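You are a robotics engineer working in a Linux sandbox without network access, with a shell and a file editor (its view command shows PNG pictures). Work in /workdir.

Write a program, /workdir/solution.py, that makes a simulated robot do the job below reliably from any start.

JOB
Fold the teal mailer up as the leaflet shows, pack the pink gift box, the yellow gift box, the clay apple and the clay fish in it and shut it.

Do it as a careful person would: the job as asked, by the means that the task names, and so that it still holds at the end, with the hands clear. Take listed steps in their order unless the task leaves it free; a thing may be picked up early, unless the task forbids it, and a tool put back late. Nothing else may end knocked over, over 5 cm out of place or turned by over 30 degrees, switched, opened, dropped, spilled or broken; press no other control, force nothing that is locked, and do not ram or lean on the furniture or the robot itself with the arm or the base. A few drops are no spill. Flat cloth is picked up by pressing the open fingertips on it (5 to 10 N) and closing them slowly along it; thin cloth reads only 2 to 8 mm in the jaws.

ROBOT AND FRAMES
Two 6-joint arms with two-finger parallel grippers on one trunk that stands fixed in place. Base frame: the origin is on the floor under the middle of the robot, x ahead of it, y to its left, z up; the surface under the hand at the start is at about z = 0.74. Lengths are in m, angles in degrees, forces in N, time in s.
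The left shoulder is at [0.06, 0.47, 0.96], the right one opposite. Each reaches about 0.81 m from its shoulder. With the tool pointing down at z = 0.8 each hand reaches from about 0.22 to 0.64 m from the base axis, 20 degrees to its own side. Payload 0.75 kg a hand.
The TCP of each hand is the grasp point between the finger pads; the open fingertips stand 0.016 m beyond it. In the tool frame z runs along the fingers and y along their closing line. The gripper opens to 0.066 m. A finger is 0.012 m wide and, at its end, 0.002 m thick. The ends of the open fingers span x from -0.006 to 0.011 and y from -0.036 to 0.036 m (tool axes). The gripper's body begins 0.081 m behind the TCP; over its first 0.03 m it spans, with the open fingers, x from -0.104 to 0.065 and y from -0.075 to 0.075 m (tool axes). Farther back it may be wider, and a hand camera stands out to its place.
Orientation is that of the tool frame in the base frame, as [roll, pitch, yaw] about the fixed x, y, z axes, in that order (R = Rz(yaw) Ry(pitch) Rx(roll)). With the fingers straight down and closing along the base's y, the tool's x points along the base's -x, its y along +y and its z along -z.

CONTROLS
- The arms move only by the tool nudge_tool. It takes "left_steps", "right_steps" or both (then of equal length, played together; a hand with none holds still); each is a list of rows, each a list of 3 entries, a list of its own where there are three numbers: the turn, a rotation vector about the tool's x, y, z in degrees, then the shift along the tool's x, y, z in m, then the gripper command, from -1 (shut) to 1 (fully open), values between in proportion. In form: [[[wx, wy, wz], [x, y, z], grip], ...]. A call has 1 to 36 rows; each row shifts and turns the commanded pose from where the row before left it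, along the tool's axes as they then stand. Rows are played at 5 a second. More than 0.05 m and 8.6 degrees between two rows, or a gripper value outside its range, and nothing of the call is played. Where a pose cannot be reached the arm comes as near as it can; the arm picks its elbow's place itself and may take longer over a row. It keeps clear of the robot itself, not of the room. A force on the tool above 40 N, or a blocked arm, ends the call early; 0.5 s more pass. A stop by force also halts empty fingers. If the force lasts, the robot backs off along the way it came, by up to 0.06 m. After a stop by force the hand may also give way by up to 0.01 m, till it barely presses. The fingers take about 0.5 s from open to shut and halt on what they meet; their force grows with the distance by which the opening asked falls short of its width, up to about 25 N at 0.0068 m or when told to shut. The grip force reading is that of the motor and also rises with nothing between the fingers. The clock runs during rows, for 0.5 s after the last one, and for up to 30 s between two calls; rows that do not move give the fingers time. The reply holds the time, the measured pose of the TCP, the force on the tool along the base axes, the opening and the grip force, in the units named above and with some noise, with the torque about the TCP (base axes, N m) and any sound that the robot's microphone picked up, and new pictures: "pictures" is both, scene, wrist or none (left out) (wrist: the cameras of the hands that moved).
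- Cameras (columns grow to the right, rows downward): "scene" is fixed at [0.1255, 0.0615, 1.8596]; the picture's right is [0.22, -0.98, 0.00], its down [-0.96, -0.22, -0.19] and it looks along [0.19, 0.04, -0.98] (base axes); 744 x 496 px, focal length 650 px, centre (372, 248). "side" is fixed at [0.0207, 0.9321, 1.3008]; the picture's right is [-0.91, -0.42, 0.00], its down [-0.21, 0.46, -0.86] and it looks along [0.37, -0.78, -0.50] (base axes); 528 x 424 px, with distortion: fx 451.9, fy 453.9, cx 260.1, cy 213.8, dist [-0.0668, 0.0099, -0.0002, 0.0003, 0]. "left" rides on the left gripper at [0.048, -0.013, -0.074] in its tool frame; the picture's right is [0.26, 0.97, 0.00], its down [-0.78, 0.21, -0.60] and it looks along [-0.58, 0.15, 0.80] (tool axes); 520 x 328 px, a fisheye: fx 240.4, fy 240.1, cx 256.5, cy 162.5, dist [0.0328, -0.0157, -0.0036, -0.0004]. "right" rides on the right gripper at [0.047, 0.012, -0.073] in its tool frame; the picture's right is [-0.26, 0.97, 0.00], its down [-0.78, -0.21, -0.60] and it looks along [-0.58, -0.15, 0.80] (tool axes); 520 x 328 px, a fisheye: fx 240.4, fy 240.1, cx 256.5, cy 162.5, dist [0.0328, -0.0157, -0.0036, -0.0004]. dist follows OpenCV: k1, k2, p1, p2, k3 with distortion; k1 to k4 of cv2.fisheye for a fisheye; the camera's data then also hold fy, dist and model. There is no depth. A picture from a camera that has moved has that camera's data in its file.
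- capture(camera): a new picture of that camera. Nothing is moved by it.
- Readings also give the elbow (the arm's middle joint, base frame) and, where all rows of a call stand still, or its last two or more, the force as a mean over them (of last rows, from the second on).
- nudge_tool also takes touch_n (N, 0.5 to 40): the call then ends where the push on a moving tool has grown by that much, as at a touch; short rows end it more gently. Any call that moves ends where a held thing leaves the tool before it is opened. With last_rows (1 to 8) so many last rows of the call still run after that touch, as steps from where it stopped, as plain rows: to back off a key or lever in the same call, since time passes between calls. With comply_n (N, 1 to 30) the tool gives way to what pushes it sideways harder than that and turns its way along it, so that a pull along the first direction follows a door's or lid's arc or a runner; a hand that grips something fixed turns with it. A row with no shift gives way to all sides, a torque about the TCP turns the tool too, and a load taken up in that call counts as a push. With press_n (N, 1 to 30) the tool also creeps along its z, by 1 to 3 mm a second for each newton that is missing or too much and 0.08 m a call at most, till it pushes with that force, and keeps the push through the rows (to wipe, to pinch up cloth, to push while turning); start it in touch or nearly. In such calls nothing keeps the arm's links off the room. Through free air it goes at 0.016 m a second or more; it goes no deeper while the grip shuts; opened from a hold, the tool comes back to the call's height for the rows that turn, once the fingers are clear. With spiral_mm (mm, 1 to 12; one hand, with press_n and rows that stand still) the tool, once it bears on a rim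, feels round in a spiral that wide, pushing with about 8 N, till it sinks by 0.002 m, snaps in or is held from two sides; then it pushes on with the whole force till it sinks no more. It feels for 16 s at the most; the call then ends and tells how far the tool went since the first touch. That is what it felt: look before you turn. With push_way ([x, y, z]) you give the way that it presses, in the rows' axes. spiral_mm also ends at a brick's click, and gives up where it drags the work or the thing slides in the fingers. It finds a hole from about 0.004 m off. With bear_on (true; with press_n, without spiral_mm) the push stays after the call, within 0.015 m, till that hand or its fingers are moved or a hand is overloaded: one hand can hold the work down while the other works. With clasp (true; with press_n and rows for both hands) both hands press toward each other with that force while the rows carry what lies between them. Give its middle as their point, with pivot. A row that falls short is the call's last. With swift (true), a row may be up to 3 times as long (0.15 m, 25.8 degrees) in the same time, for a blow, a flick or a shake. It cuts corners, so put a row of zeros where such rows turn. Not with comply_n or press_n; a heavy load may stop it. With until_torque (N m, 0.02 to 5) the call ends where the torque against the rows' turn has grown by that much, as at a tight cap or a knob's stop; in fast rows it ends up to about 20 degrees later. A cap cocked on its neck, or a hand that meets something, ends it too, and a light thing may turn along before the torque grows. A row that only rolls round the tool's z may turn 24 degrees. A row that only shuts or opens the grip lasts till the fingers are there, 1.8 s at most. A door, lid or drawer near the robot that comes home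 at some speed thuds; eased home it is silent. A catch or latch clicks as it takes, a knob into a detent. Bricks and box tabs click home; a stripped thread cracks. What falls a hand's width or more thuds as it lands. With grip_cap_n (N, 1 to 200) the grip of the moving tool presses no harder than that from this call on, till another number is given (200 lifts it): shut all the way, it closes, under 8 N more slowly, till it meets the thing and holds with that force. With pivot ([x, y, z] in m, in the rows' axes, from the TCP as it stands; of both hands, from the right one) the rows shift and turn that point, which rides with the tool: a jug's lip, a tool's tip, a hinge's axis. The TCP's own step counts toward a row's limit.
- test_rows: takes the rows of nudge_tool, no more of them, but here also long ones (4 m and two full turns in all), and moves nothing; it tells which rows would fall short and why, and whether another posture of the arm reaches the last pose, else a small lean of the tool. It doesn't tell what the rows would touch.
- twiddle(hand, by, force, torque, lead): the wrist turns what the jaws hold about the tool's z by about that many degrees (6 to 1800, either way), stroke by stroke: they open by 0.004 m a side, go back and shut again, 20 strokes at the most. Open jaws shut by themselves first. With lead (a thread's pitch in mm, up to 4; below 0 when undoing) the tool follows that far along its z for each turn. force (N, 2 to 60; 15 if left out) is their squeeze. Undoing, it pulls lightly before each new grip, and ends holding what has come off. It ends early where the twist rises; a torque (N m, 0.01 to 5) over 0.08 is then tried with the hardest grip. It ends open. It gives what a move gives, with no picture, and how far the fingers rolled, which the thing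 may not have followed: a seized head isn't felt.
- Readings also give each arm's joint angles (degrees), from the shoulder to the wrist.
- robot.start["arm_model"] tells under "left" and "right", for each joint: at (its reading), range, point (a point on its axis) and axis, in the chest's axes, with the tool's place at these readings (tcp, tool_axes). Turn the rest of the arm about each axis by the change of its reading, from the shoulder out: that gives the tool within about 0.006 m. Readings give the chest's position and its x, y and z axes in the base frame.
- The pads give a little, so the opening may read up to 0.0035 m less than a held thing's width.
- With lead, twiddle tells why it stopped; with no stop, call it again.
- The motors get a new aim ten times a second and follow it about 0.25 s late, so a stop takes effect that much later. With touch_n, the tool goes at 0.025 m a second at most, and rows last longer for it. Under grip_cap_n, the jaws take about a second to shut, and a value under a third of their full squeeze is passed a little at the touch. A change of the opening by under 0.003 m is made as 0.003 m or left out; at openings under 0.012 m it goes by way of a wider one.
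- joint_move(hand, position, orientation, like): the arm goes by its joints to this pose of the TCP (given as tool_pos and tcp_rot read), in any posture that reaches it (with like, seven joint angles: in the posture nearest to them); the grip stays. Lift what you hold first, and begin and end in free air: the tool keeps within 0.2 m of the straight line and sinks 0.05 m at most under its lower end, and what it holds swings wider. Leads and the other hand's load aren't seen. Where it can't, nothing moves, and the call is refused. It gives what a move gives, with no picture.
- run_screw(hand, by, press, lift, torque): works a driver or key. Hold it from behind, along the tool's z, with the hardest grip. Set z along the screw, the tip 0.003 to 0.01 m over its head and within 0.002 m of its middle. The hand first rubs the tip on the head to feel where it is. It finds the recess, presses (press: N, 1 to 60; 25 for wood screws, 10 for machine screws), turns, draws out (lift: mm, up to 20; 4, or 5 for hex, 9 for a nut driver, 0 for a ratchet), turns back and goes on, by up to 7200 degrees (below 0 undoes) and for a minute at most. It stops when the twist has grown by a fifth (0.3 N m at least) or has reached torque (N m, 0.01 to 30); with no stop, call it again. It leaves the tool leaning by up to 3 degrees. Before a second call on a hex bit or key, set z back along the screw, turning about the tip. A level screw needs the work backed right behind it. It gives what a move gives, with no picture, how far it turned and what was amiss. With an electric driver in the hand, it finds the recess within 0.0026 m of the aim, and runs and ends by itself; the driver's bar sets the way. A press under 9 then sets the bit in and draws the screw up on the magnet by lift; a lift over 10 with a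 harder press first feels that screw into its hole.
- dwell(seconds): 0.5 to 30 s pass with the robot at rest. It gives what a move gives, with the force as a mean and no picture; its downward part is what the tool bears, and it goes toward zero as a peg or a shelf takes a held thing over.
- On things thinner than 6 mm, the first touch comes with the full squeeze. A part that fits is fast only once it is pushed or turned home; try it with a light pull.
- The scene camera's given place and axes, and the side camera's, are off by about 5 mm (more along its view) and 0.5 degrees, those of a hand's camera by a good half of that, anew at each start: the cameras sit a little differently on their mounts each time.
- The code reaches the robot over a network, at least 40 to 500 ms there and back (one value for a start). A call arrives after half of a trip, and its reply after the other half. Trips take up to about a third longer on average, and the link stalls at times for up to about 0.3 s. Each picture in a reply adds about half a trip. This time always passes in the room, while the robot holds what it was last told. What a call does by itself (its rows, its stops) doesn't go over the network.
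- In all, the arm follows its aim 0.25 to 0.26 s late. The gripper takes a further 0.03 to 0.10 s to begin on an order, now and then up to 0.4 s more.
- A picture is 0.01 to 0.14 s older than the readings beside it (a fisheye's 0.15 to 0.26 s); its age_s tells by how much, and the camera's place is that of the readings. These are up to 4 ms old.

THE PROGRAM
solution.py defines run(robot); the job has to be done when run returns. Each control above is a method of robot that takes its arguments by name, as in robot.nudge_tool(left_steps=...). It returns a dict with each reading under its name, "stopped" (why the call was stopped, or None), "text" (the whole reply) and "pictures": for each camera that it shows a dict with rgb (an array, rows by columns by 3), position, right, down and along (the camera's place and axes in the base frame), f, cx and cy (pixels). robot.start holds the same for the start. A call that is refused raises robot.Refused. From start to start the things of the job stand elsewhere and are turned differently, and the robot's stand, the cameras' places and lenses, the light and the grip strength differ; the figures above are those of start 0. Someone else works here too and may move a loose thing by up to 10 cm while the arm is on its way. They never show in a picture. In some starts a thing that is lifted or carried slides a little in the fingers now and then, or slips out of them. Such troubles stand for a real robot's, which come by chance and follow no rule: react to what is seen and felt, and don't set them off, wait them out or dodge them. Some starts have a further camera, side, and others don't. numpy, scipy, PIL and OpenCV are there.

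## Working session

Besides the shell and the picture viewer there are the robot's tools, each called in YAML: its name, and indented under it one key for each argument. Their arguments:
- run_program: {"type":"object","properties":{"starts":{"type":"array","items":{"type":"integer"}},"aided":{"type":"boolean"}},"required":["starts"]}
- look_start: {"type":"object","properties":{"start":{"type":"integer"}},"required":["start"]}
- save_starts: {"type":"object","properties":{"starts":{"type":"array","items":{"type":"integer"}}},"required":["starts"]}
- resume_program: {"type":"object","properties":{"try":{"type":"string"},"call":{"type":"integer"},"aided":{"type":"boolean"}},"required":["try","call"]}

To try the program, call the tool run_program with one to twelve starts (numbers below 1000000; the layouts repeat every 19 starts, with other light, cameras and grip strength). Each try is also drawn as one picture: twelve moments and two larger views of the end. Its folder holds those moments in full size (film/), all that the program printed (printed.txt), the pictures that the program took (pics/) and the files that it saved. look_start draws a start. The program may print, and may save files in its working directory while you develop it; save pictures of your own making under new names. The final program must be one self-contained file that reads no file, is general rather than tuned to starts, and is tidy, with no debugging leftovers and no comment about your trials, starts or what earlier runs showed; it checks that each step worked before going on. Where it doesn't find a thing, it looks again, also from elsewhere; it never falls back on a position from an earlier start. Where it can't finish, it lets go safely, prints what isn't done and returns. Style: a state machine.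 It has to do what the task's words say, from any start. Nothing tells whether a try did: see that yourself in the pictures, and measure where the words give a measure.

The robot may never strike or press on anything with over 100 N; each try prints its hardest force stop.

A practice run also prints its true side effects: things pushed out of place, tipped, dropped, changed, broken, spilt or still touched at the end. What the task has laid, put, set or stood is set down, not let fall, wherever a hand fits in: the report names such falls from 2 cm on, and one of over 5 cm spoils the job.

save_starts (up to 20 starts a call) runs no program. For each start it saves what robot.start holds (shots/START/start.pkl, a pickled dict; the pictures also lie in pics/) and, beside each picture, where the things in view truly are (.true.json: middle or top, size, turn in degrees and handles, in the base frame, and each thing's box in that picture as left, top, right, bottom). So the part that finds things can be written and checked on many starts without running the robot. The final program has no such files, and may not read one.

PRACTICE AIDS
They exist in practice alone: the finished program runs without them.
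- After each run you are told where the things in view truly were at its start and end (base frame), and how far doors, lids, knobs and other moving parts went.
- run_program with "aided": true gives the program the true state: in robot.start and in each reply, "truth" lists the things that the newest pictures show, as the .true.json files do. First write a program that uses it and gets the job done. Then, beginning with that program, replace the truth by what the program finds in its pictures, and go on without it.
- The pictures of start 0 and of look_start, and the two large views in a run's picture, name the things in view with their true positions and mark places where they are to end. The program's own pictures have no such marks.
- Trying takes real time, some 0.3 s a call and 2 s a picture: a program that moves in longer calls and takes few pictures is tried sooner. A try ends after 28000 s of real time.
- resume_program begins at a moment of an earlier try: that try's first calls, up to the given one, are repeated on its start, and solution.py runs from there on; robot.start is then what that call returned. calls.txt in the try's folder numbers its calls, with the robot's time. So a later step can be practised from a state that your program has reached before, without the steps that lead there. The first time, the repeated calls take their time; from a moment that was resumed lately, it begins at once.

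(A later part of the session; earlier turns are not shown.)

run_program:
  starts: [0,1,2,4,6,7]
  aided: true

```text
start 0: the program ran to its end; ended at 800 s after 284 calls; force stops 4, the hardest at 47 N; side effects: none; picture: runs/081_start0/film.png
truly, at the start (base frame, m): teal mailer middle [0.28, 0.13, 0.741], turned -118.0 degrees; pink gift box middle [0.339, -0.322, 0.749], turned 116.0 degrees; teal mailer inside top [0.284, 0.128, 0.743], turned -118.0 degrees; yellow gift box middle [0.466, -0.186, 0.749], turned -135.0 degrees; clay apple middle [0.237, 0.473, 0.749], turned 124.0 degrees; clay fish middle [0.394, 0.474, 0.75], turned -27.0 degrees; teal mailer right back ear middle [0.303, -0.013, 0.741], turned to 0.0 degrees (shut 90.0, open 0.0); teal mailer right outer wall middle [0.223, 0.021, 0.741], turned to -0.0 degrees (shut 90.0, open 0.0); teal mailer right wall top middle [0.208, -0.008, 0.741], turned to 0.0 degrees (shut 90.0, open 0.0); teal mailer right inner wall middle [0.192, -0.036, 0.741], turned to 0.0 degrees (shut 90.0, open 0.0); teal mailer back wall middle [0.359, 0.088, 0.741], turned to -0.0 degrees (shut 90.0, open 0.0); teal mailer right lid wing middle [0.388, -0.044, 0.741], turned to 0.0 degrees (shut 90.0, open 0.0); teal mailer right front ear middle [0.149, 0.068, 0.741], turned to -0.0 degrees (shut 90.0, open 0.0); teal mailer lid middle [0.436, 0.048, 0.741], turned to -0.0 degrees (shut 90.0, open 0.0); teal mailer front wall middle [0.202, 0.171, 0.741], turned to 0.0 degrees (shut 90.0, open 0.0); teal mailer tuck flap middle [0.509, 0.009, 0.741], turned to -0.0 degrees (shut 90.0, open 0.0)
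truly, at the end (base frame, m): teal mailer middle [0.376, -0.01, 0.742], turned -86.0 degrees; pink gift box middle [0.314, -0.413, 0.749], turned 90.0 degrees; teal mailer inside top [0.38, -0.009, 0.743], turned -86.0 degrees; yellow gift box middle [0.456, -0.413, 0.749], turned -120.0 degrees; clay apple middle [0.237, 0.473, 0.749], turned 124.0 degrees; clay fish middle [0.394, 0.474, 0.75], turned -27.0 degrees; teal mailer left lid wing middle [0.44, 0.099, 0.857], turned to 0.1 degrees (shut 90.0, open 0.0); teal mailer right lid wing middle [0.452, -0.108, 0.857], turned to 8.9 degrees (shut 90.0, open 0.0); teal mailer left inner wall middle [0.363, 0.178, 0.742], turned to -0.0 degrees (shut 90.0, open 0.0); teal mailer right inner wall middle [0.39, -0.197, 0.742], turned to 0.0 degrees (shut 90.0, open 0.0); teal mailer left wall top middle [0.365, 0.146, 0.742], turned to 0.4 degrees (shut 90.0, open 0.0); teal mailer right wall top middle [0.388, -0.165, 0.742], turned to 0.1 degrees (shut 90.0, open 0.0); teal mailer right front ear middle [0.341, -0.104, 0.776], turned to 86.2 degrees (shut 90.0, open 0.0); teal mailer left front ear middle [0.328, 0.08, 0.776], turned to 83.9 degrees (shut 90.0, open 0.0); teal mailer right outer wall middle [0.385, -0.132, 0.742], turned to -0.0 degrees (shut 90.0, open 0.0); teal mailer left outer wall middle [0.367, 0.113, 0.742], turned to 0.3 degrees (shut 90.0, open 0.0)
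truly, parts that move: teal mailer right back ear turns from 90 (shut) to 0 (open) degrees: 0 at the start, -1.1 to 148.4 on the way, 87.4 at the end; teal mailer right outer wall turns from 90 (shut) to 0 (open) degrees: -0 at the start, -0.1 to 0.9 on the way, -0 at the end; teal mailer right wall top turns from 90 (shut) to 0 (open) degrees: 0 at the start, 0 to 0.3 on the way, 0.1 at the end; teal mailer right inner wall turns from 90 (shut) to 0 (open) degrees: 0 at the start, 0 to 0.1 on the way, 0 at the end; teal mailer back wall turns from 90 (shut) to 0 (open) degrees: -0 at the start, -0.3 to 83.3 on the way, 75.5 at the end; teal mailer right lid wing turns from 90 (shut) to 0 (open) degrees: 0 at the start, 0 to 16.4 on the way, 8.9 at the end; teal mailer right front ear turns from 90 (shut) to 0 (open) degrees: -0 at the start, -0.9 to 145.7 on the way, 86.2 at the end; teal mailer lid turns from 90 (shut) to 0 (open) degrees: -0 at the start, -0 to 35 on the way, 14.5 at the end

start 1: the program ran to its end; ended at 1610 s after 599 calls; force stops 2, the hardest at 40 N; side effects: none; picture: runs/081_start1/film.png
truly, at the start (base frame, m): teal mailer middle [0.312, -0.005, 0.741], turned -74.0 degrees; pink gift box middle [0.49, -0.186, 0.749], turned -25.0 degrees; teal mailer inside top [0.315, -0.004, 0.743], turned -74.0 degrees; yellow gift box middle [0.315, -0.309, 0.749], turned -174.0 degrees; clay apple middle [0.486, 0.245, 0.749], turned 130.0 degrees; clay fish middle [0.306, 0.339, 0.75], turned -48.0 degrees; teal mailer right outer wall middle [0.345, -0.124, 0.741], turned to -0.0 degrees (shut 90.0, open 0.0); teal mailer right wall top middle [0.355, -0.155, 0.741], turned to 0.0 degrees (shut 90.0,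 open 0.0); teal mailer right front ear middle [0.26, -0.141, 0.741], turned to -0.0 degrees (shut 90.0, open 0.0); teal mailer right inner wall middle [0.363, -0.186, 0.741], turned to 0.0 degrees (shut 90.0, open 0.0); teal mailer right back ear middle [0.427, -0.093, 0.741], turned to 0.0 degrees (shut 90.0, open 0.0); teal mailer front wall middle [0.227, -0.03, 0.741], turned to 0.0 degrees (shut 90.0, open 0.0); teal mailer back wall middle [0.397, 0.019, 0.741], turned to -0.0 degrees (shut 90.0, open 0.0); teal mailer left inner wall middle [0.26, 0.175, 0.741], turned to 0.0 degrees (shut 90.0, open 0.0); teal mailer left wall top middle [0.268, 0.144, 0.741], turned to 0.0 degrees (shut 90.0, open 0.0); teal mailer left outer wall middle [0.278, 0.113, 0.741], turned to -0.0 degrees (shut 90.0, open 0.0)
truly, at the end (base frame, m): teal mailer middle [0.39, 0.001, 0.741], turned -80.0 degrees; pink gift box middle [0.426, -0.029, 0.752], turned 9.0 degrees; teal mailer inside top [0.394, 0.002, 0.743], turned -80.0 degrees; yellow gift box middle [0.375, -0.034, 0.752], turned 10.0 degrees; clay apple middle [0.419, 0.04, 0.752], turned 70.0 degrees; clay fish middle [0.37, 0.038, 0.753], turned 96.0 degrees; teal mailer left wall top middle [0.374, 0.09, 0.8], turned to 92.9 degrees (shut 90.0, open 0.0); teal mailer left outer wall middle [0.374, 0.093, 0.771], turned to 89.5 degrees (shut 90.0, open 0.0); teal mailer right wall top middle [0.406, -0.087, 0.8], turned to 94.6 degrees (shut 90.0, open 0.0); teal mailer left back ear middle [0.406, 0.096, 0.769], turned to 89.5 degrees (shut 90.0, open 0.0); teal mailer left inner wall middle [0.375, 0.086, 0.771], turned to 86.4 degrees (shut 90.0, open 0.0); teal mailer left lid wing middle [0.377, 0.077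, 0.777], turned to 103.2 degrees (shut 90.0, open 0.0); teal mailer left front ear middle [0.342, 0.084, 0.77], turned to 89.5 degrees (shut 90.0, open 0.0); teal mailer right front ear middle [0.374, -0.093, 0.77], turned to 89.5 degrees (shut 90.0, open 0.0); teal mailer right outer wall middle [0.407, -0.091, 0.771], turned to 89.6 degrees (shut 90.0, open 0.0); teal mailer right inner wall middle [0.406, -0.084, 0.771], turned to 85.2 degrees (shut 90.0, open 0.0)
truly, parts that move: teal mailer right outer wall turns from 90 (shut) to 0 (open) degrees: -0 at the start, -0 to 90.4 on the way, 89.6 at the end; teal mailer right wall top turns from 90 (shut) to 0 (open) degrees: 0 at the start, 0 to 117 on the way, 94.6 at the end; teal mailer right front ear turns from 90 (shut) to 0 (open) degrees: -0 at the start, -1 to 147.7 on the way, 89.5 at the end; teal mailer right inner wall turns from 90 (shut) to 0 (open) degrees: 0 at the start, 0 to 110.2 on the way, 85.2 at the end; teal mailer right back ear turns from 90 (shut) to 0 (open) degrees: 0 at the start, -1.2 to 149.1 on the way, 89.5 at the end; teal mailer front wall turns from 90 (shut) to 0 (open) degrees: 0 at the start, 0 to 130.5 on the way, 89.3 at the end; teal mailer back wall turns from 90 (shut) to 0 (open) degrees: -0 at the start, -0.4 to 91.3 on the way, 90.8 at the end; teal mailer left inner wall turns from 90 (shut) to 0 (open) degrees: 0 at the start, 0 to 109.4 on the way, 86.4 at the end

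start 2: the program ran to its end; ended at 1434 s after 575 calls; force stops 1, the hardest at 40 N; side effects: none; picture: runs/081_start2/film.png
truly, at the start (base frame, m): teal mailer middle [0.316, 0.062, 0.741], turned -120.0 degrees; pink gift box middle [0.375, -0.287, 0.749], turned -160.0 degrees; teal mailer inside top [0.32, 0.06, 0.743], turned -120.0 degrees; yellow gift box middle [0.33, -0.212, 0.749], turned 97.0 degrees; clay apple middle [0.475, 0.3, 0.749], turned 95.0 degrees; clay fish middle [0.383, 0.331, 0.75], turned 42.0 degrees; teal mailer right back ear middle [0.334, -0.082, 0.741], turned to 0.0 degrees (shut 90.0, open 0.0); teal mailer right lid wing middle [0.418, -0.116, 0.741], turned to 0.0 degrees (shut 90.0, open 0.0); teal mailer right wall top middle [0.239, -0.073, 0.741], turned to 0.0 degrees (shut 90.0, open 0.0); teal mailer right inner wall middle [0.223, -0.101, 0.741], turned to 0.0 degrees (shut 90.0, open 0.0); teal mailer right outer wall middle [0.255, -0.045, 0.741], turned to -0.0 degrees (shut 90.0, open 0.0); teal mailer left wall top middle [0.394, 0.197, 0.741], turned to 0.0 degrees (shut 90.0, open 0.0); teal mailer left outer wall middle [0.378, 0.169, 0.741], turned to -0.0 degrees (shut 90.0, open 0.0); teal mailer left inner wall middle [0.41, 0.225, 0.741], turned to 0.0 degrees (shut 90.0, open 0.0); teal mailer left front ear middle [0.299, 0.206, 0.741], turned to -0.0 degrees (shut 90.0, open 0.0); teal mailer back wall middle [0.393, 0.018, 0.741], turned to -0.0 degrees (shut 90.0, open 0.0)
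truly, at the end (base frame, m): teal mailer middle [0.412, 0.002, 0.741], turned -79.0 degrees; pink gift box middle [0.443, -0.024, 0.752], turned 9.0 degrees; teal mailer inside top [0.415, 0.003, 0.743], turned -79.0 degrees; yellow gift box middle [0.395, -0.028, 0.752], turned -170.0 degrees; clay apple middle [0.439, 0.043, 0.752], turned -14.0 degrees; clay fish middle [0.388, 0.036, 0.753], turned -81.0 degrees; teal mailer left wall top middle [0.395, 0.091, 0.8], turned to 91.4 degrees (shut 90.0, open 0.0); teal mailer right wall top middle [0.429, -0.087, 0.8], turned to 94.4 degrees (shut 90.0, open 0.0); teal mailer left outer wall middle [0.394, 0.094, 0.771], turned to 89.5 degrees (shut 90.0, open 0.0); teal mailer left inner wall middle [0.395, 0.087, 0.771], turned to 87.9 degrees (shut 90.0, open 0.0); teal mailer left front ear middle [0.362, 0.084, 0.77], turned to 89.5 degrees (shut 90.0, open 0.0); teal mailer left back ear middle [0.426, 0.097, 0.769], turned to 89.5 degrees (shut 90.0, open 0.0); teal mailer right front ear middle [0.396, -0.093, 0.77], turned to 89.5 degrees (shut 90.0, open 0.0); teal mailer left lid wing middle [0.397, 0.078, 0.777], turned to 103.2 degrees (shut 90.0, open 0.0); teal mailer right outer wall middle [0.429, -0.09, 0.771], turned to 89.6 degrees (shut 90.0, open 0.0); teal mailer right inner wall middle [0.428, -0.083, 0.771], turned to 85.1 degrees (shut 90.0, open 0.0)
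truly, parts that move: teal mailer right back ear turns from 90 (shut) to 0 (open) degrees: 0 at the start, -1.2 to 133 on the way, 89.5 at the end; teal mailer right lid wing turns from 90 (shut) to 0 (open) degrees: 0 at the start, -24.1 to 172 on the way, 103 at the end; teal mailer right wall top turns from 90 (shut) to 0 (open) degrees: 0 at the start, 0 to 114.8 on the way, 94.4 at the end; teal mailer right inner wall turns from 90 (shut) to 0 (open) degrees: 0 at the start, 0 to 107.6 on the way, 85.1 at the end; teal mailer right outer wall turns from 90 (shut) to 0 (open) degrees: -0 at the start, -0 to 89.9 on the way, 89.6 at the end; teal mailer left wall top turns from 90 (shut) to 0 (open) degrees: 0 at the start, 0 to 100.9 on the way, 91.4 at the end; teal mailer left outer wall turns from 90 (shut) to 0 (open) degrees: -0 at the start, -0.1 to 90 on the way, 89.5 at the end; teal mailer left inner wall turns from 90 (shut) to 0 (open) degrees: 0 at the start, 0 to 111.2 on the way, 87.9 at the end

start 4: the program ran to its end; ended at 1425 s after 580 calls; force stops 2, the hardest at 46 N; side effects: none; picture: runs/081_start4/film.png
truly, at the start (base frame, m): teal mailer middle [0.306, 0.055, 0.741], turned -96.0 degrees; pink gift box middle [0.261, -0.273, 0.749], turned -41.0 degrees; teal mailer inside top [0.31, 0.054, 0.743], turned -96.0 degrees; yellow gift box middle [0.495, -0.156, 0.749], turned 20.0 degrees; clay apple middle [0.255, 0.459, 0.749], turned -113.0 degrees; clay fish middle [0.429, 0.359, 0.75], turned 60.0 degrees; teal mailer right back ear middle [0.381, -0.07, 0.741], turned to 0.0 degrees (shut 90.0, open 0.0); teal mailer right outer wall middle [0.294, -0.068, 0.741], turned to -0.0 degrees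 (shut 90.0, open 0.0); teal mailer right wall top middle [0.29, -0.101, 0.741], turned to 0.0 degrees (shut 90.0, open 0.0); teal mailer right inner wall middle [0.287, -0.133, 0.741], turned to 0.0 degrees (shut 90.0, open 0.0); teal mailer back wall middle [0.394, 0.046, 0.741], turned to -0.0 degrees (shut 90.0, open 0.0); teal mailer left inner wall middle [0.325, 0.242, 0.741], turned to 0.0 degrees (shut 90.0, open 0.0); teal mailer left wall top middle [0.322, 0.21, 0.741], turned to 0.0 degrees (shut 90.0, open 0.0); teal mailer left outer wall middle [0.318, 0.177, 0.741], turned to -0.0 degrees (shut 90.0, open 0.0); teal mailer right lid wing middle [0.471, -0.067, 0.741], turned to 0.0 degrees (shut 90.0, open 0.0); teal mailer left back ear middle [0.404, 0.161, 0.741], turned to 0.0 degrees (shut 90.0, open 0.0)
truly, at the end (base frame, m): teal mailer middle [0.368, -0.002, 0.741], turned -82.0 degrees; pink gift box middle [0.405, -0.031, 0.752], turned -172.0 degrees; teal mailer inside top [0.372, -0.002, 0.743], turned -82.0 degrees; yellow gift box middle [0.357, -0.028, 0.752], turned -172.0 degrees; clay fish middle [0.35, 0.035, 0.753], turned -83.0 degrees; teal mailer left wall top middle [0.356, 0.087, 0.801], turned to 81.6 degrees (shut 90.0, open 0.0); teal mailer right wall top middle [0.38, -0.092, 0.8], turned to 91.9 degrees (shut 90.0, open 0.0); teal mailer left outer wall middle [0.355, 0.09, 0.771], turned to 89.6 degrees (shut 90.0, open 0.0); teal mailer right front ear middle [0.347, -0.096, 0.77], turned to 89.5 degrees (shut 90.0, open 0.0); teal mailer right outer wall middle [0.38, -0.095, 0.771], turned to 89.5 degrees (shut 90.0, open 0.0); teal mailer left back ear middle [0.388, 0.091, 0.769], turned to 89.5 degrees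 (shut 90.0, open 0.0); teal mailer left inner wall middle [0.356, 0.083, 0.772], turned to 97.6 degrees (shut 90.0, open 0.0); teal mailer right inner wall middle [0.379, -0.088, 0.771], turned to 87.6 degrees (shut 90.0, open 0.0); teal mailer left lid wing middle [0.358, 0.074, 0.777], turned to 103.1 degrees (shut 90.0, open 0.0); teal mailer right lid wing middle [0.378, -0.079, 0.777], turned to 102.8 degrees (shut 90.0, open 0.0); teal mailer left front ear middle [0.323, 0.083, 0.77], turned to 89.5 degrees (shut 90.0, open 0.0)
truly, parts that move: teal mailer right back ear turns from 90 (shut) to 0 (open) degrees: 0 at the start, -1.1 to 156.1 on the way, 89.5 at the end; teal mailer right outer wall turns from 90 (shut) to 0 (open) degrees: -0 at the start, -0 to 90.4 on the way, 89.5 at the end; teal mailer right wall top turns from 90 (shut) to 0 (open) degrees: 0 at the start, 0 to 110.3 on the way, 91.9 at the end; teal mailer right inner wall turns from 90 (shut) to 0 (open) degrees: 0 at the start, 0 to 108.5 on the way, 87.6 at the end; teal mailer back wall turns from 90 (shut) to 0 (open) degrees: -0 at the start, -0.4 to 91.3 on the way, 90.8 at the end; teal mailer left inner wall turns from 90 (shut) to 0 (open) degrees: 0 at the start, 0 to 109.7 on the way, 97.6 at the end; teal mailer left wall top turns from 90 (shut) to 0 (open) degrees: 0 at the start, 0 to 102.7 on the way, 81.6 at the end; teal mailer left outer wall turns from 90 (shut) to 0 (open) degrees: -0 at the start, -0.1 to 90.4 on the way, 89.6 at the end

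start 6: the program ran to its end; ended at 230 s after 124 calls; force stops 0; side effects: none; picture: runs/081_start6/film.png
truly, at the start (base frame, m): teal mailer middle [0.36, 0.018, 0.741], turned -139.0 degrees; pink gift box middle [0.324, -0.384, 0.749], turned 55.0 degrees; teal mailer inside top [0.362, 0.015, 0.743], turned -139.0 degrees; yellow gift box middle [0.267, -0.26, 0.749], turned 118.0 degrees; clay apple middle [0.24, 0.298, 0.749], turned 139.0 degrees; clay fish middle [0.27, 0.205, 0.75], turned -94.0 degrees; teal mailer left front ear middle [0.39, 0.16, 0.741], turned to -0.0 degrees (shut 90.0, open 0.0); teal mailer left outer wall middle [0.453, 0.099, 0.741], turned to -0.0 degrees (shut 90.0, open 0.0); teal mailer left wall top middle [0.478, 0.121, 0.741], turned to 0.0 degrees (shut 90.0, open 0.0); teal mailer front wall middle [0.302, 0.085, 0.741], turned to 0.0 degrees (shut 90.0, open 0.0); teal mailer left inner wall middle [0.502, 0.142, 0.741], turned to 0.0 degrees (shut 90.0, open 0.0); teal mailer right lid wing middle [0.397, -0.183, 0.741], turned to 0.0 degrees (shut 90.0, open 0.0); teal mailer right back ear middle [0.329, -0.123, 0.741], turned to 0.0 degrees (shut 90.0, open 0.0); teal mailer left back ear middle [0.505, 0.029, 0.741], turned to 0.0 degrees (shut 90.0, open 0.0); teal mailer lid middle [0.475, -0.114, 0.741], turned to -0.0 degrees (shut 90.0, open 0.0); teal mailer back wall middle [0.418, -0.048, 0.741], turned to -0.0 degrees (shut 90.0, open 0.0)
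truly, at the end (base frame, m): teal mailer middle [0.36, 0.018, 0.741], turned -139.0 degrees; pink gift box middle [0.324, -0.384, 0.749], turned 55.0 degrees; teal mailer inside top [0.362, 0.015, 0.743], turned -139.0 degrees; yellow gift box middle [0.459, -0.413, 0.749], turned 90.0 degrees; clay apple middle [0.321, 0.412, 0.749], turned 163.0 degrees; clay fish middle [0.27, 0.205, 0.75], turned -94.0 degrees; blue peg middle [0.26, -0.73, 0.748], turned 5.0 degrees; tub middle [0.42, -0.76, 0.762], turned -90.0 degrees; teal mailer right lid wing middle [0.397, -0.183, 0.741], turned to 0.0 degrees (shut 90.0, open 0.0); red peg middle [0.26, -0.79, 0.748], turned -2.0 degrees; teal mailer left front ear middle [0.39, 0.16, 0.741], turned to -0.0 degrees (shut 90.0, open 0.0); teal mailer right back ear middle [0.329, -0.123, 0.741], turned to 0.0 degrees (shut 90.0, open 0.0); white tray middle [0.35, 0.84, 0.755], turned -90.0 degrees
truly, parts that move: teal mailer left front ear turns from 90 (shut) to 0 (open) degrees: -0 at the start, -0 to -0 on the way, -0 at the end; teal mailer left outer wall turns from 90 (shut) to 0 (open) degrees: -0 at the start, -0 to -0 on the way, -0 at the end; teal mailer left wall top turns from 90 (shut) to 0 (open) degrees: 0 at the start, 0 to 0 on the way, 0 at the end; teal mailer front wall turns from 90 (shut) to 0 (open) degrees: 0 at the start, 0 to 0 on the way, 0 at the end; teal mailer left inner wall turns from 90 (shut) to 0 (open) degrees: 0 at the start, 0 to 0 on the way, 0 at the end; teal mailer right lid wing turns from 90 (shut) to 0 (open) degrees: 0 at the start, 0 to 0 on the way, 0 at the end; teal mailer right back ear turns from 90 (shut) to 0 (open) degrees: 0 at the start, 0 to 0 on the way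, 0 at the end; teal mailer left back ear turns from 90 (shut) to 0 (open) degrees: 0 at the start, 0 to 0 on the way, 0 at the end

start 7: the program ran to its end; ended at 917 s after 375 calls; force stops 3, the hardest at 48 N; side effects: none; picture: runs/081_start7/film.png
truly, at the start (base frame, m): teal mailer middle [0.31, -0.048, 0.741], turned -111.0 degrees; pink gift box middle [0.247, -0.35, 0.749], turned -124.0 degrees; teal mailer inside top [0.314, -0.049, 0.743], turned -111.0 degrees; yellow gift box middle [0.395, -0.297, 0.749], turned -45.0 degrees; clay apple middle [0.239, 0.18, 0.749], turned 50.0 degrees; clay fish middle [0.266, 0.28, 0.75], turned -119.0 degrees; teal mailer left outer wall middle [0.355, 0.067, 0.741], turned to -0.0 degrees (shut 90.0, open 0.0); teal mailer left wall top middle [0.367, 0.097, 0.741], turned to 0.0 degrees (shut 90.0, open 0.0); teal mailer right lid wing middle [0.437, -0.209, 0.741], turned to 0.0 degrees (shut 90.0, open 0.0); teal mailer left inner wall middle [0.379, 0.127, 0.741], turned to 0.0 degrees (shut 90.0, open 0.0); teal mailer left front ear middle [0.271, 0.092, 0.741], turned to -0.0 degrees (shut 90.0, open 0.0); teal mailer left back ear middle [0.434, 0.028, 0.741], turned to 0.0 degrees (shut 90.0, open 0.0); teal mailer right back ear middle [0.349, -0.188, 0.741], turned to 0.0 degrees (shut 90.0, open 0.0); teal mailer front wall middle [0.228, -0.016, 0.741], turned to 0.0 degrees (shut 90.0, open 0.0); teal mailer back wall middle [0.393, -0.08, 0.741], turned to -0.0 degrees (shut 90.0, open 0.0); teal mailer lid middle [0.474, -0.112, 0.741], turned to -0.0 degrees (shut 90.0, open 0.0)
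truly, at the end (base frame, m): teal mailer middle [0.387, -0.003, 0.741], turned -90.0 degrees; pink gift box middle [0.319, -0.413, 0.749], turned -90.0 degrees; teal mailer inside top [0.391, -0.003, 0.743], turned -90.0 degrees; yellow gift box middle [0.46, -0.413, 0.749], turned -90.0 degrees; clay apple middle [0.46, 0.411, 0.749], turned -38.0 degrees; clay fish middle [0.322, 0.411, 0.75], turned -90.0 degrees; teal mailer right lid wing middle [0.429, -0.106, 0.857], turned to 10.0 degrees (shut 90.0, open 0.0); teal mailer left lid wing middle [0.432, 0.101, 0.858], turned to 1.3 degrees (shut 90.0, open 0.0); teal mailer right inner wall middle [0.387, -0.191, 0.742], turned to -0.0 degrees (shut 90.0, open 0.0); teal mailer left wall top middle [0.387, 0.087, 0.801], turned to 85.1 degrees (shut 90.0, open 0.0); teal mailer right wall top middle [0.387, -0.159, 0.742], turned to 0.3 degrees (shut 90.0, open 0.0); teal mailer right front ear middle [0.354, -0.097, 0.77], turned to 80.4 degrees (shut 90.0, open 0.0); teal mailer left outer wall middle [0.387, 0.091, 0.771], turned to 89.6 degrees (shut 90.0, open 0.0); teal mailer left front ear middle [0.355, 0.087, 0.77], turned to 89.5 degrees (shut 90.0, open 0.0); teal mailer right outer wall middle [0.387, -0.126, 0.742], turned to 0.4 degrees (shut 90.0, open 0.0); teal mailer left inner wall middle [0.387, 0.084, 0.772], turned to 94.2 degrees (shut 90.0, open 0.0)
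truly, parts that move: teal mailer left outer wall turns from 90 (shut) to 0 (open) degrees: -0 at the start, -0 to 90.8 on the way, 89.6 at the end; teal mailer left wall top turns from 90 (shut) to 0 (open) degrees: 0 at the start, 0 to 90.8 on the way, 85.1 at the end; teal mailer right lid wing turns from 90 (shut) to 0 (open) degrees: 0 at the start, 0 to 17.4 on the way, 10 at the end; teal mailer left inner wall turns from 90 (shut) to 0 (open) degrees: 0 at the start, 0 to 110 on the way, 94.2 at the end; teal mailer left front ear turns from 90 (shut) to 0 (open) degrees: -0 at the start, -24.2 to 145.1 on the way, 89.5 at the end; teal mailer left back ear turns from 90 (shut) to 0 (open) degrees: 0 at the start, -10.7 to 146 on the way, 89.5 at the end; teal mailer right back ear turns from 90 (shut) to 0 (open) degrees: 0 at the start, -1.1 to 150.5 on the way, 89.1 at the end; teal mailer front wall turns from 90 (shut) to 0 (open) degrees: 0 at the start, 0 to 145 on the way, 89.9 at the end
```

```bash
cd /workdir && ./sm 081
```

```text
# 081_start0
0:survey 26:find_things 28:park pink 41:park yellow 54:slide PRINT slidewas interrupted: stopped in row 7 left hand: the force on the tool passed its limit at 42 N 68:slide 78:crease_lid 95:crease_front 113:lift_lid 130:slide 139:raise_front 157:raise_back 174:fold_ears 1 199:fold_ears -1 224:bend_side -1 PRINT bend_side was interrupted: stopped in row 7 left hand: the force on the tool passed its limit at 42 N 244:bend_side -1 PRINT bend_side was interrupted: stopped in row 6 left hand: the force on the tool passed its limit at 45 N 264:bend_side -1 PRINT bend_side was interrupted: stopped in row 6 left hand: the force on the tool passed its limit at 47 N 284:bend_side -1 raise Troublef"{state[0]} did not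 work" dev.Trouble: bend_side did not work 
284 LOOK recover:94 377 -7 -85.7 K=78 F=76 lbe=93 lfe=81 L=14 rbe=91 rfe=78 rw=8 mis0.01 
 TRUE M[376, -10, 742] y-86 t0 lfe=84 rfe=86 rw=9 t=798
# 081_start1
0:survey 26:find_things 28:park fish 41:park yellow 54:park apple 67:park pink 80:slide 89:crease_lid 106:crease_front 124:lift_lid PRINT lift_lid was interrupted: stopped in row 6 left hand: the force on the tool passed its limit at 40 N 142:slide 151:lift_lid PRINT lift_lid was interrupted: stopped in row 6 left hand: the force on the tool passed its limit at 40 N 169:lift_lid 186:slide 195:raise_front 213:raise_back 230:fold_ears 1 255:fold_ears -1 279:bend_side -1 305:fold_side -1 341:open_lid -1 363:bend_side 1 389:fold_side 1 425:pack pink 444:pack apple 463:pack yellow 482:pack fish 501:find_things 503:fold_flaps 1 541:fold_flaps -1 573:tuck_in 1 599:None 
599 LOOK tuck_in:113 390 2 -79.3 K=91 F=90 lw=106 L=87 rw=106 T=88 mis0.00 
 TRUE M[390, 1, 741] y-80 t0 li=86 lt=93 lw=103 ri=85 rt=95 rw=103 t=1609
# 081_start2
0:survey 26:find_things 28:park fish 41:park apple 54:park pink 67:park yellow 80:slide PRINT slidewas interrupted: stopped in row 4 left hand: the force on the tool passed its limit at 40 N 95:slide 105:crease_lid 122:crease_front 140:lift_lid 157:slide 166:raise_front 184:raise_back 201:fold_ears 1 226:fold_ears -1 250:bend_side -1 276:fold_side -1 316:open_lid -1 338:bend_side 1 364:fold_side 1 400:pack pink 419:pack apple 438:pack yellow 457:pack fish 476:find_things 478:fold_flaps 1 517:fold_flaps -1 549:tuck_in 1 575:None 
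575 LOOK tuck_in:113 414 1 -79.1 K=91 F=90 lw=106 L=86 rw=106 T=87 mis0.00 
 TRUE M[412, 2, 741] y-79 t0 lw=103 ri=85 rt=94 t=1433
# 081_start4
0:survey 26:find_things 28:park fish 41:park pink 54:park yellow 73:slide PRINT slidewas interrupted: stopped in row 6 left hand: the force on the tool passed its limit at 42 N 87:slide 96:crease_lid 113:crease_front 131:lift_lid 148:slide 157:raise_front 175:raise_back 192:fold_ears 1 217:fold_ears -1 241:bend_side -1 267:fold_side -1 304:open_lid -1 326:bend_side 1 PRINT bend_side was interrupted: stopped in row 6 right hand: the force on the tool passed its limit at 46 N 346:bend_side 1 373:fold_side 1 409:pack pink 428:pack apple 447:pack yellow 466:pack fish 485:find_things 487:fold_flaps 1 526:fold_flaps -1 558:tuck_in 1 580:None 
580 LOOK tuck_in:113 371 -1 -82.3 K=91 F=90 lw=105 L=87 rw=106 T=89 mis0.00 
 TRUE M[368, -2, 741] y-82 t0 li=98 lt=82 lw=103 rt=92 rw=103 t=1425
# 081_start6
0:survey 26:find_things 28:park apple 41:park yellow 54:park fish PRINT park was interrupted: the fish is not where it was 66:find_things 68:park fish PRINT park was interrupted: the fish is not where it was 80:find_things 82:park fish PRINT park was interrupted: the fish is not where it was 94:find_things 96:park fish PRINT park was interrupted: the fish is not where it was 108:find_things 110:park fish PRINT park was interrupted: the fish is not where it was 122:find_things 124:park fish raise Troublef"{state[0]} did not work" dev.Trouble: park did not work 
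122 LOOK recover:94 360 18 -139.1 mis0.00 
 TRUE M[360, 18, 741] y-139 t0 t=224
# 081_start7
0:survey 26:find_things 28:park pink 41:park yellow 54:park fish 67:park apple 80:slide PRINT slidewas interrupted: stopped in row 3 left hand: the force on the tool passed its limit at 40 N 95:slide 104:crease_lid 121:crease_front 139:lift_lid 156:slide 165:raise_front 183:raise_back 200:fold_ears 1 225:fold_ears -1 249:bend_side -1 275:fold_side -1 PRINT fold_side was interrupted: stopped in row 1 left hand: the force on the tool passed its limit at 46 N 307:fold_side -1 PRINT fold_side was interrupted: stopped in row 2 left hand: the force on the tool passed its limit at 48 N 339:fold_side -1 375:fold_side -1 raise Troublef"{state[0]} did not work" dev.Trouble: fold_side did not work 
375 LOOK look_at_si:272 389 -3 -90.1 K=94 F=91 lbe=88 li=11 lt=77 L=8 rfe=94 rw=9 mis0.00 
 TRUE M[387, -3, 741] y-90 t0 li=94 lt=85 lw=1 rfe=80 rw=10 t=916
```

```bash
cd /workdir
for s in 0 1 2 4 7; do echo "# $s"; grep -a -B3 "passed its limit.*STOPPED" runs/081_start$s/log.txt | grep -v -e TRUE -e LOOK -e '^--' -e ===== | sed -E "s/\['stopped in (row [0-9]+) \((left|right) hand\): the force on the tool passed its limit at/[\1 \2/; s/\(the readings.*//" | cut -c1-150 | head -${N:-12}; done
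```

```text
# 0
55 slide_blan:190 R[302,-12,844] e[0,-3,-9] F[-1,0,-1] w0 L[337,242,848] e[0,2,-5] F[1,-2,-2] w0  
56 slide_blan:191 R[301,-14,745] e[0,-5,-9] F[-1,-1,0] w0 L[336,245,749] e[-1,5,-5] F[-3,1,-1] w0  
57 slide_blan:192 R[304,-11,743] e[0,0,0] F[1,1,0] w0 L[340,242,747] e[0,0,0] F[0,1,3] w0 [row 7 left 42 N 
230 hold_wall:107 R[49,-59,3] e[3,0,-6] F[3,-2,21] w2  
231 bend_side:254 L[-243,-20,127] e[-3,0,-3] F[1,-1,-2] w64  
232 slip_under:239 L[-220,-5,31] e[-4,-2,-3] F[0,-1,-2] w64 R[49,-61,36] e[3,-2,-7] F[1,0,-1] w2  
233 slip_under:240 L[-205,6,26] e[0,0,0] F[0,-1,1] w66 [row 7 left 42 N 
250 hold_wall:107 R[49,-60,4] e[3,-1,-5] F[-2,1,21] w2  
251 bend_side:254 L[-241,-21,125] e[-1,-1,-5] F[0,0,-3] w66  
252 slip_under:239 L[-217,-4,31] e[-1,-1,-4] F[-1,-2,0] w66 R[51,-61,35] e[5,-2,-8] F[-1,1,-1] w2  
253 slip_under:240 L[-208,4,25] e[0,0,0] F[1,3,2] w66 [row 6 left 45 N 
270 hold_wall:107 R[48,-59,5] e[2,0,-4] F[-3,2,22] w2  
# 1
128 slip_under:149 L[7,-20,6] e[2,0,2] F[-2,-2,13] w50  
129 slip_under:149 L[7,-20,6] e[0,0,0] F[-7,-5,28] w50  
130 slip_under:150 R[122,200,26] e[29,13,-1] F[9,-9,10] w65  
131 lift_lid:165 R[92,184,31] e[0,0,0] F[2,-10,3] w66 [row 6 left 40 N 
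155 slip_under:149 L[6,-16,6] e[1,4,2] F[2,4,12] w50  
156 slip_under:149 L[6,-16,6] e[0,0,0] F[1,1,30] w50  
157 slip_under:150 R[120,199,26] e[27,12,0] F[10,-9,10] w66  
158 lift_lid:165 R[91,186,33] e[0,0,0] F[2,-9,3] w66 [row 6 left 40 N 
# 2
81 slide_blan:190 R[334,-83,846] e[0,-2,-7] F[4,4,-1] w0 L[303,205,848] e[-1,3,-5] F[-1,0,-2] w0  
82 slide_blan:191 R[331,-85,749] e[-2,-4,-5] F[2,0,0] w0 L[305,204,751] e[2,2,-3] F[2,-2,0] w0  
83 slide_blan:192 R[332,-84,743] e[-2,-3,0] F[-5,-7,19] w0 L[303,205,743] e[0,3,0] F[-4,8,22] w0  
84 slide_blan:193 R[340,-91,744] e[0,0,0] F[1,-2,3] w0 L[309,197,745] e[0,0,0] F[2,-2,0] w0 [row 4 left 40 N 
# 4
74 slide_blan:190 R[298,-66,848] e[1,0,-5] F[4,4,0] w0 L[322,182,847] e[1,4,-6] F[3,-2,-1] w0  
75 slide_blan:191 R[298,-69,750] e[2,-4,-4] F[-1,0,1] w0 L[317,185,746] e[-4,8,-8] F[-2,2,-1] w0  
76 slide_blan:192 R[300,-68,746] e[0,0,0] F[0,1,3] w0 L[323,183,745] e[0,0,0] F[1,-1,2] w0 [row 6 left 42 N 
332 hold_wall:107 L[-49,-58,4] e[-3,1,-5] F[5,3,17] w2  
333 bend_side:254 R[242,-20,126] e[2,0,-4] F[0,0,-2] w64  
334 slip_under:239 R[216,-4,29] e[1,-1,-5] F[0,1,-3] w64 L[-51,-60,35] e[-5,-1,-8] F[-1,-1,-3] w2  
335 slip_under:240 R[209,1,24] e[0,0,0] F[12,-10,15] w64 [row 6 right 46 N 
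# 7
81 slide_blan:190 R[346,-187,849] e[-1,-2,-4] F[4,2,0] w0 L[355,71,844] e[-1,4,-9] F[1,-2,-2] w0  
82 slide_blan:191 R[343,-190,748] e[-4,-5,-6] F[-2,0,-3] w0 L[354,71,746] e[-2,4,-8] F[2,-1,0] w0  
83 slide_blan:192 R[345,-188,744] e[-2,-4,1] F[-6,-9,24] w0 L[357,71,743] e[1,4,0] F[-2,3,15] w0  
84 slide_blan:193 R[349,-189,745] e[0,0,0] F[4,1,2] w0 L[359,64,746] e[0,0,0] F[6,-7,1] w9 [row 3 left 40 N 
293 seat_tabs:294 L[-89,-3,7] e[1,0,-5] F[-2,-2,0] w9  
294 seat_tabs:295 L[-89,-4,7] e[1,-1,-5] F[-1,-2,0] w9  
295 seat_tabs:297 L[-89,-4,4] e[0,-1,-4] F[-3,-1,22] w9 ['heard: click, click'] 
296 seat_tabs:298 L[-96,-3,5] e[0,0,0] F[5,0,1] w23 [row 1 left 46 N 
325 seat_tabs:294 L[-90,-6,5] e[0,-3,-7] F[2,0,0] w8  
326 seat_tabs:295 L[-89,-6,5] e[1,-3,-7] F[3,1,1] w9  
327 seat_tabs:297 L[-90,-6,5] e[0,-3,-3] F[0,-1,26] w9  
328 seat_tabs:298 L[-97,-5,6] e[0,0,0] F[3,-1,0] w23 [row 2 left 48 N 
```

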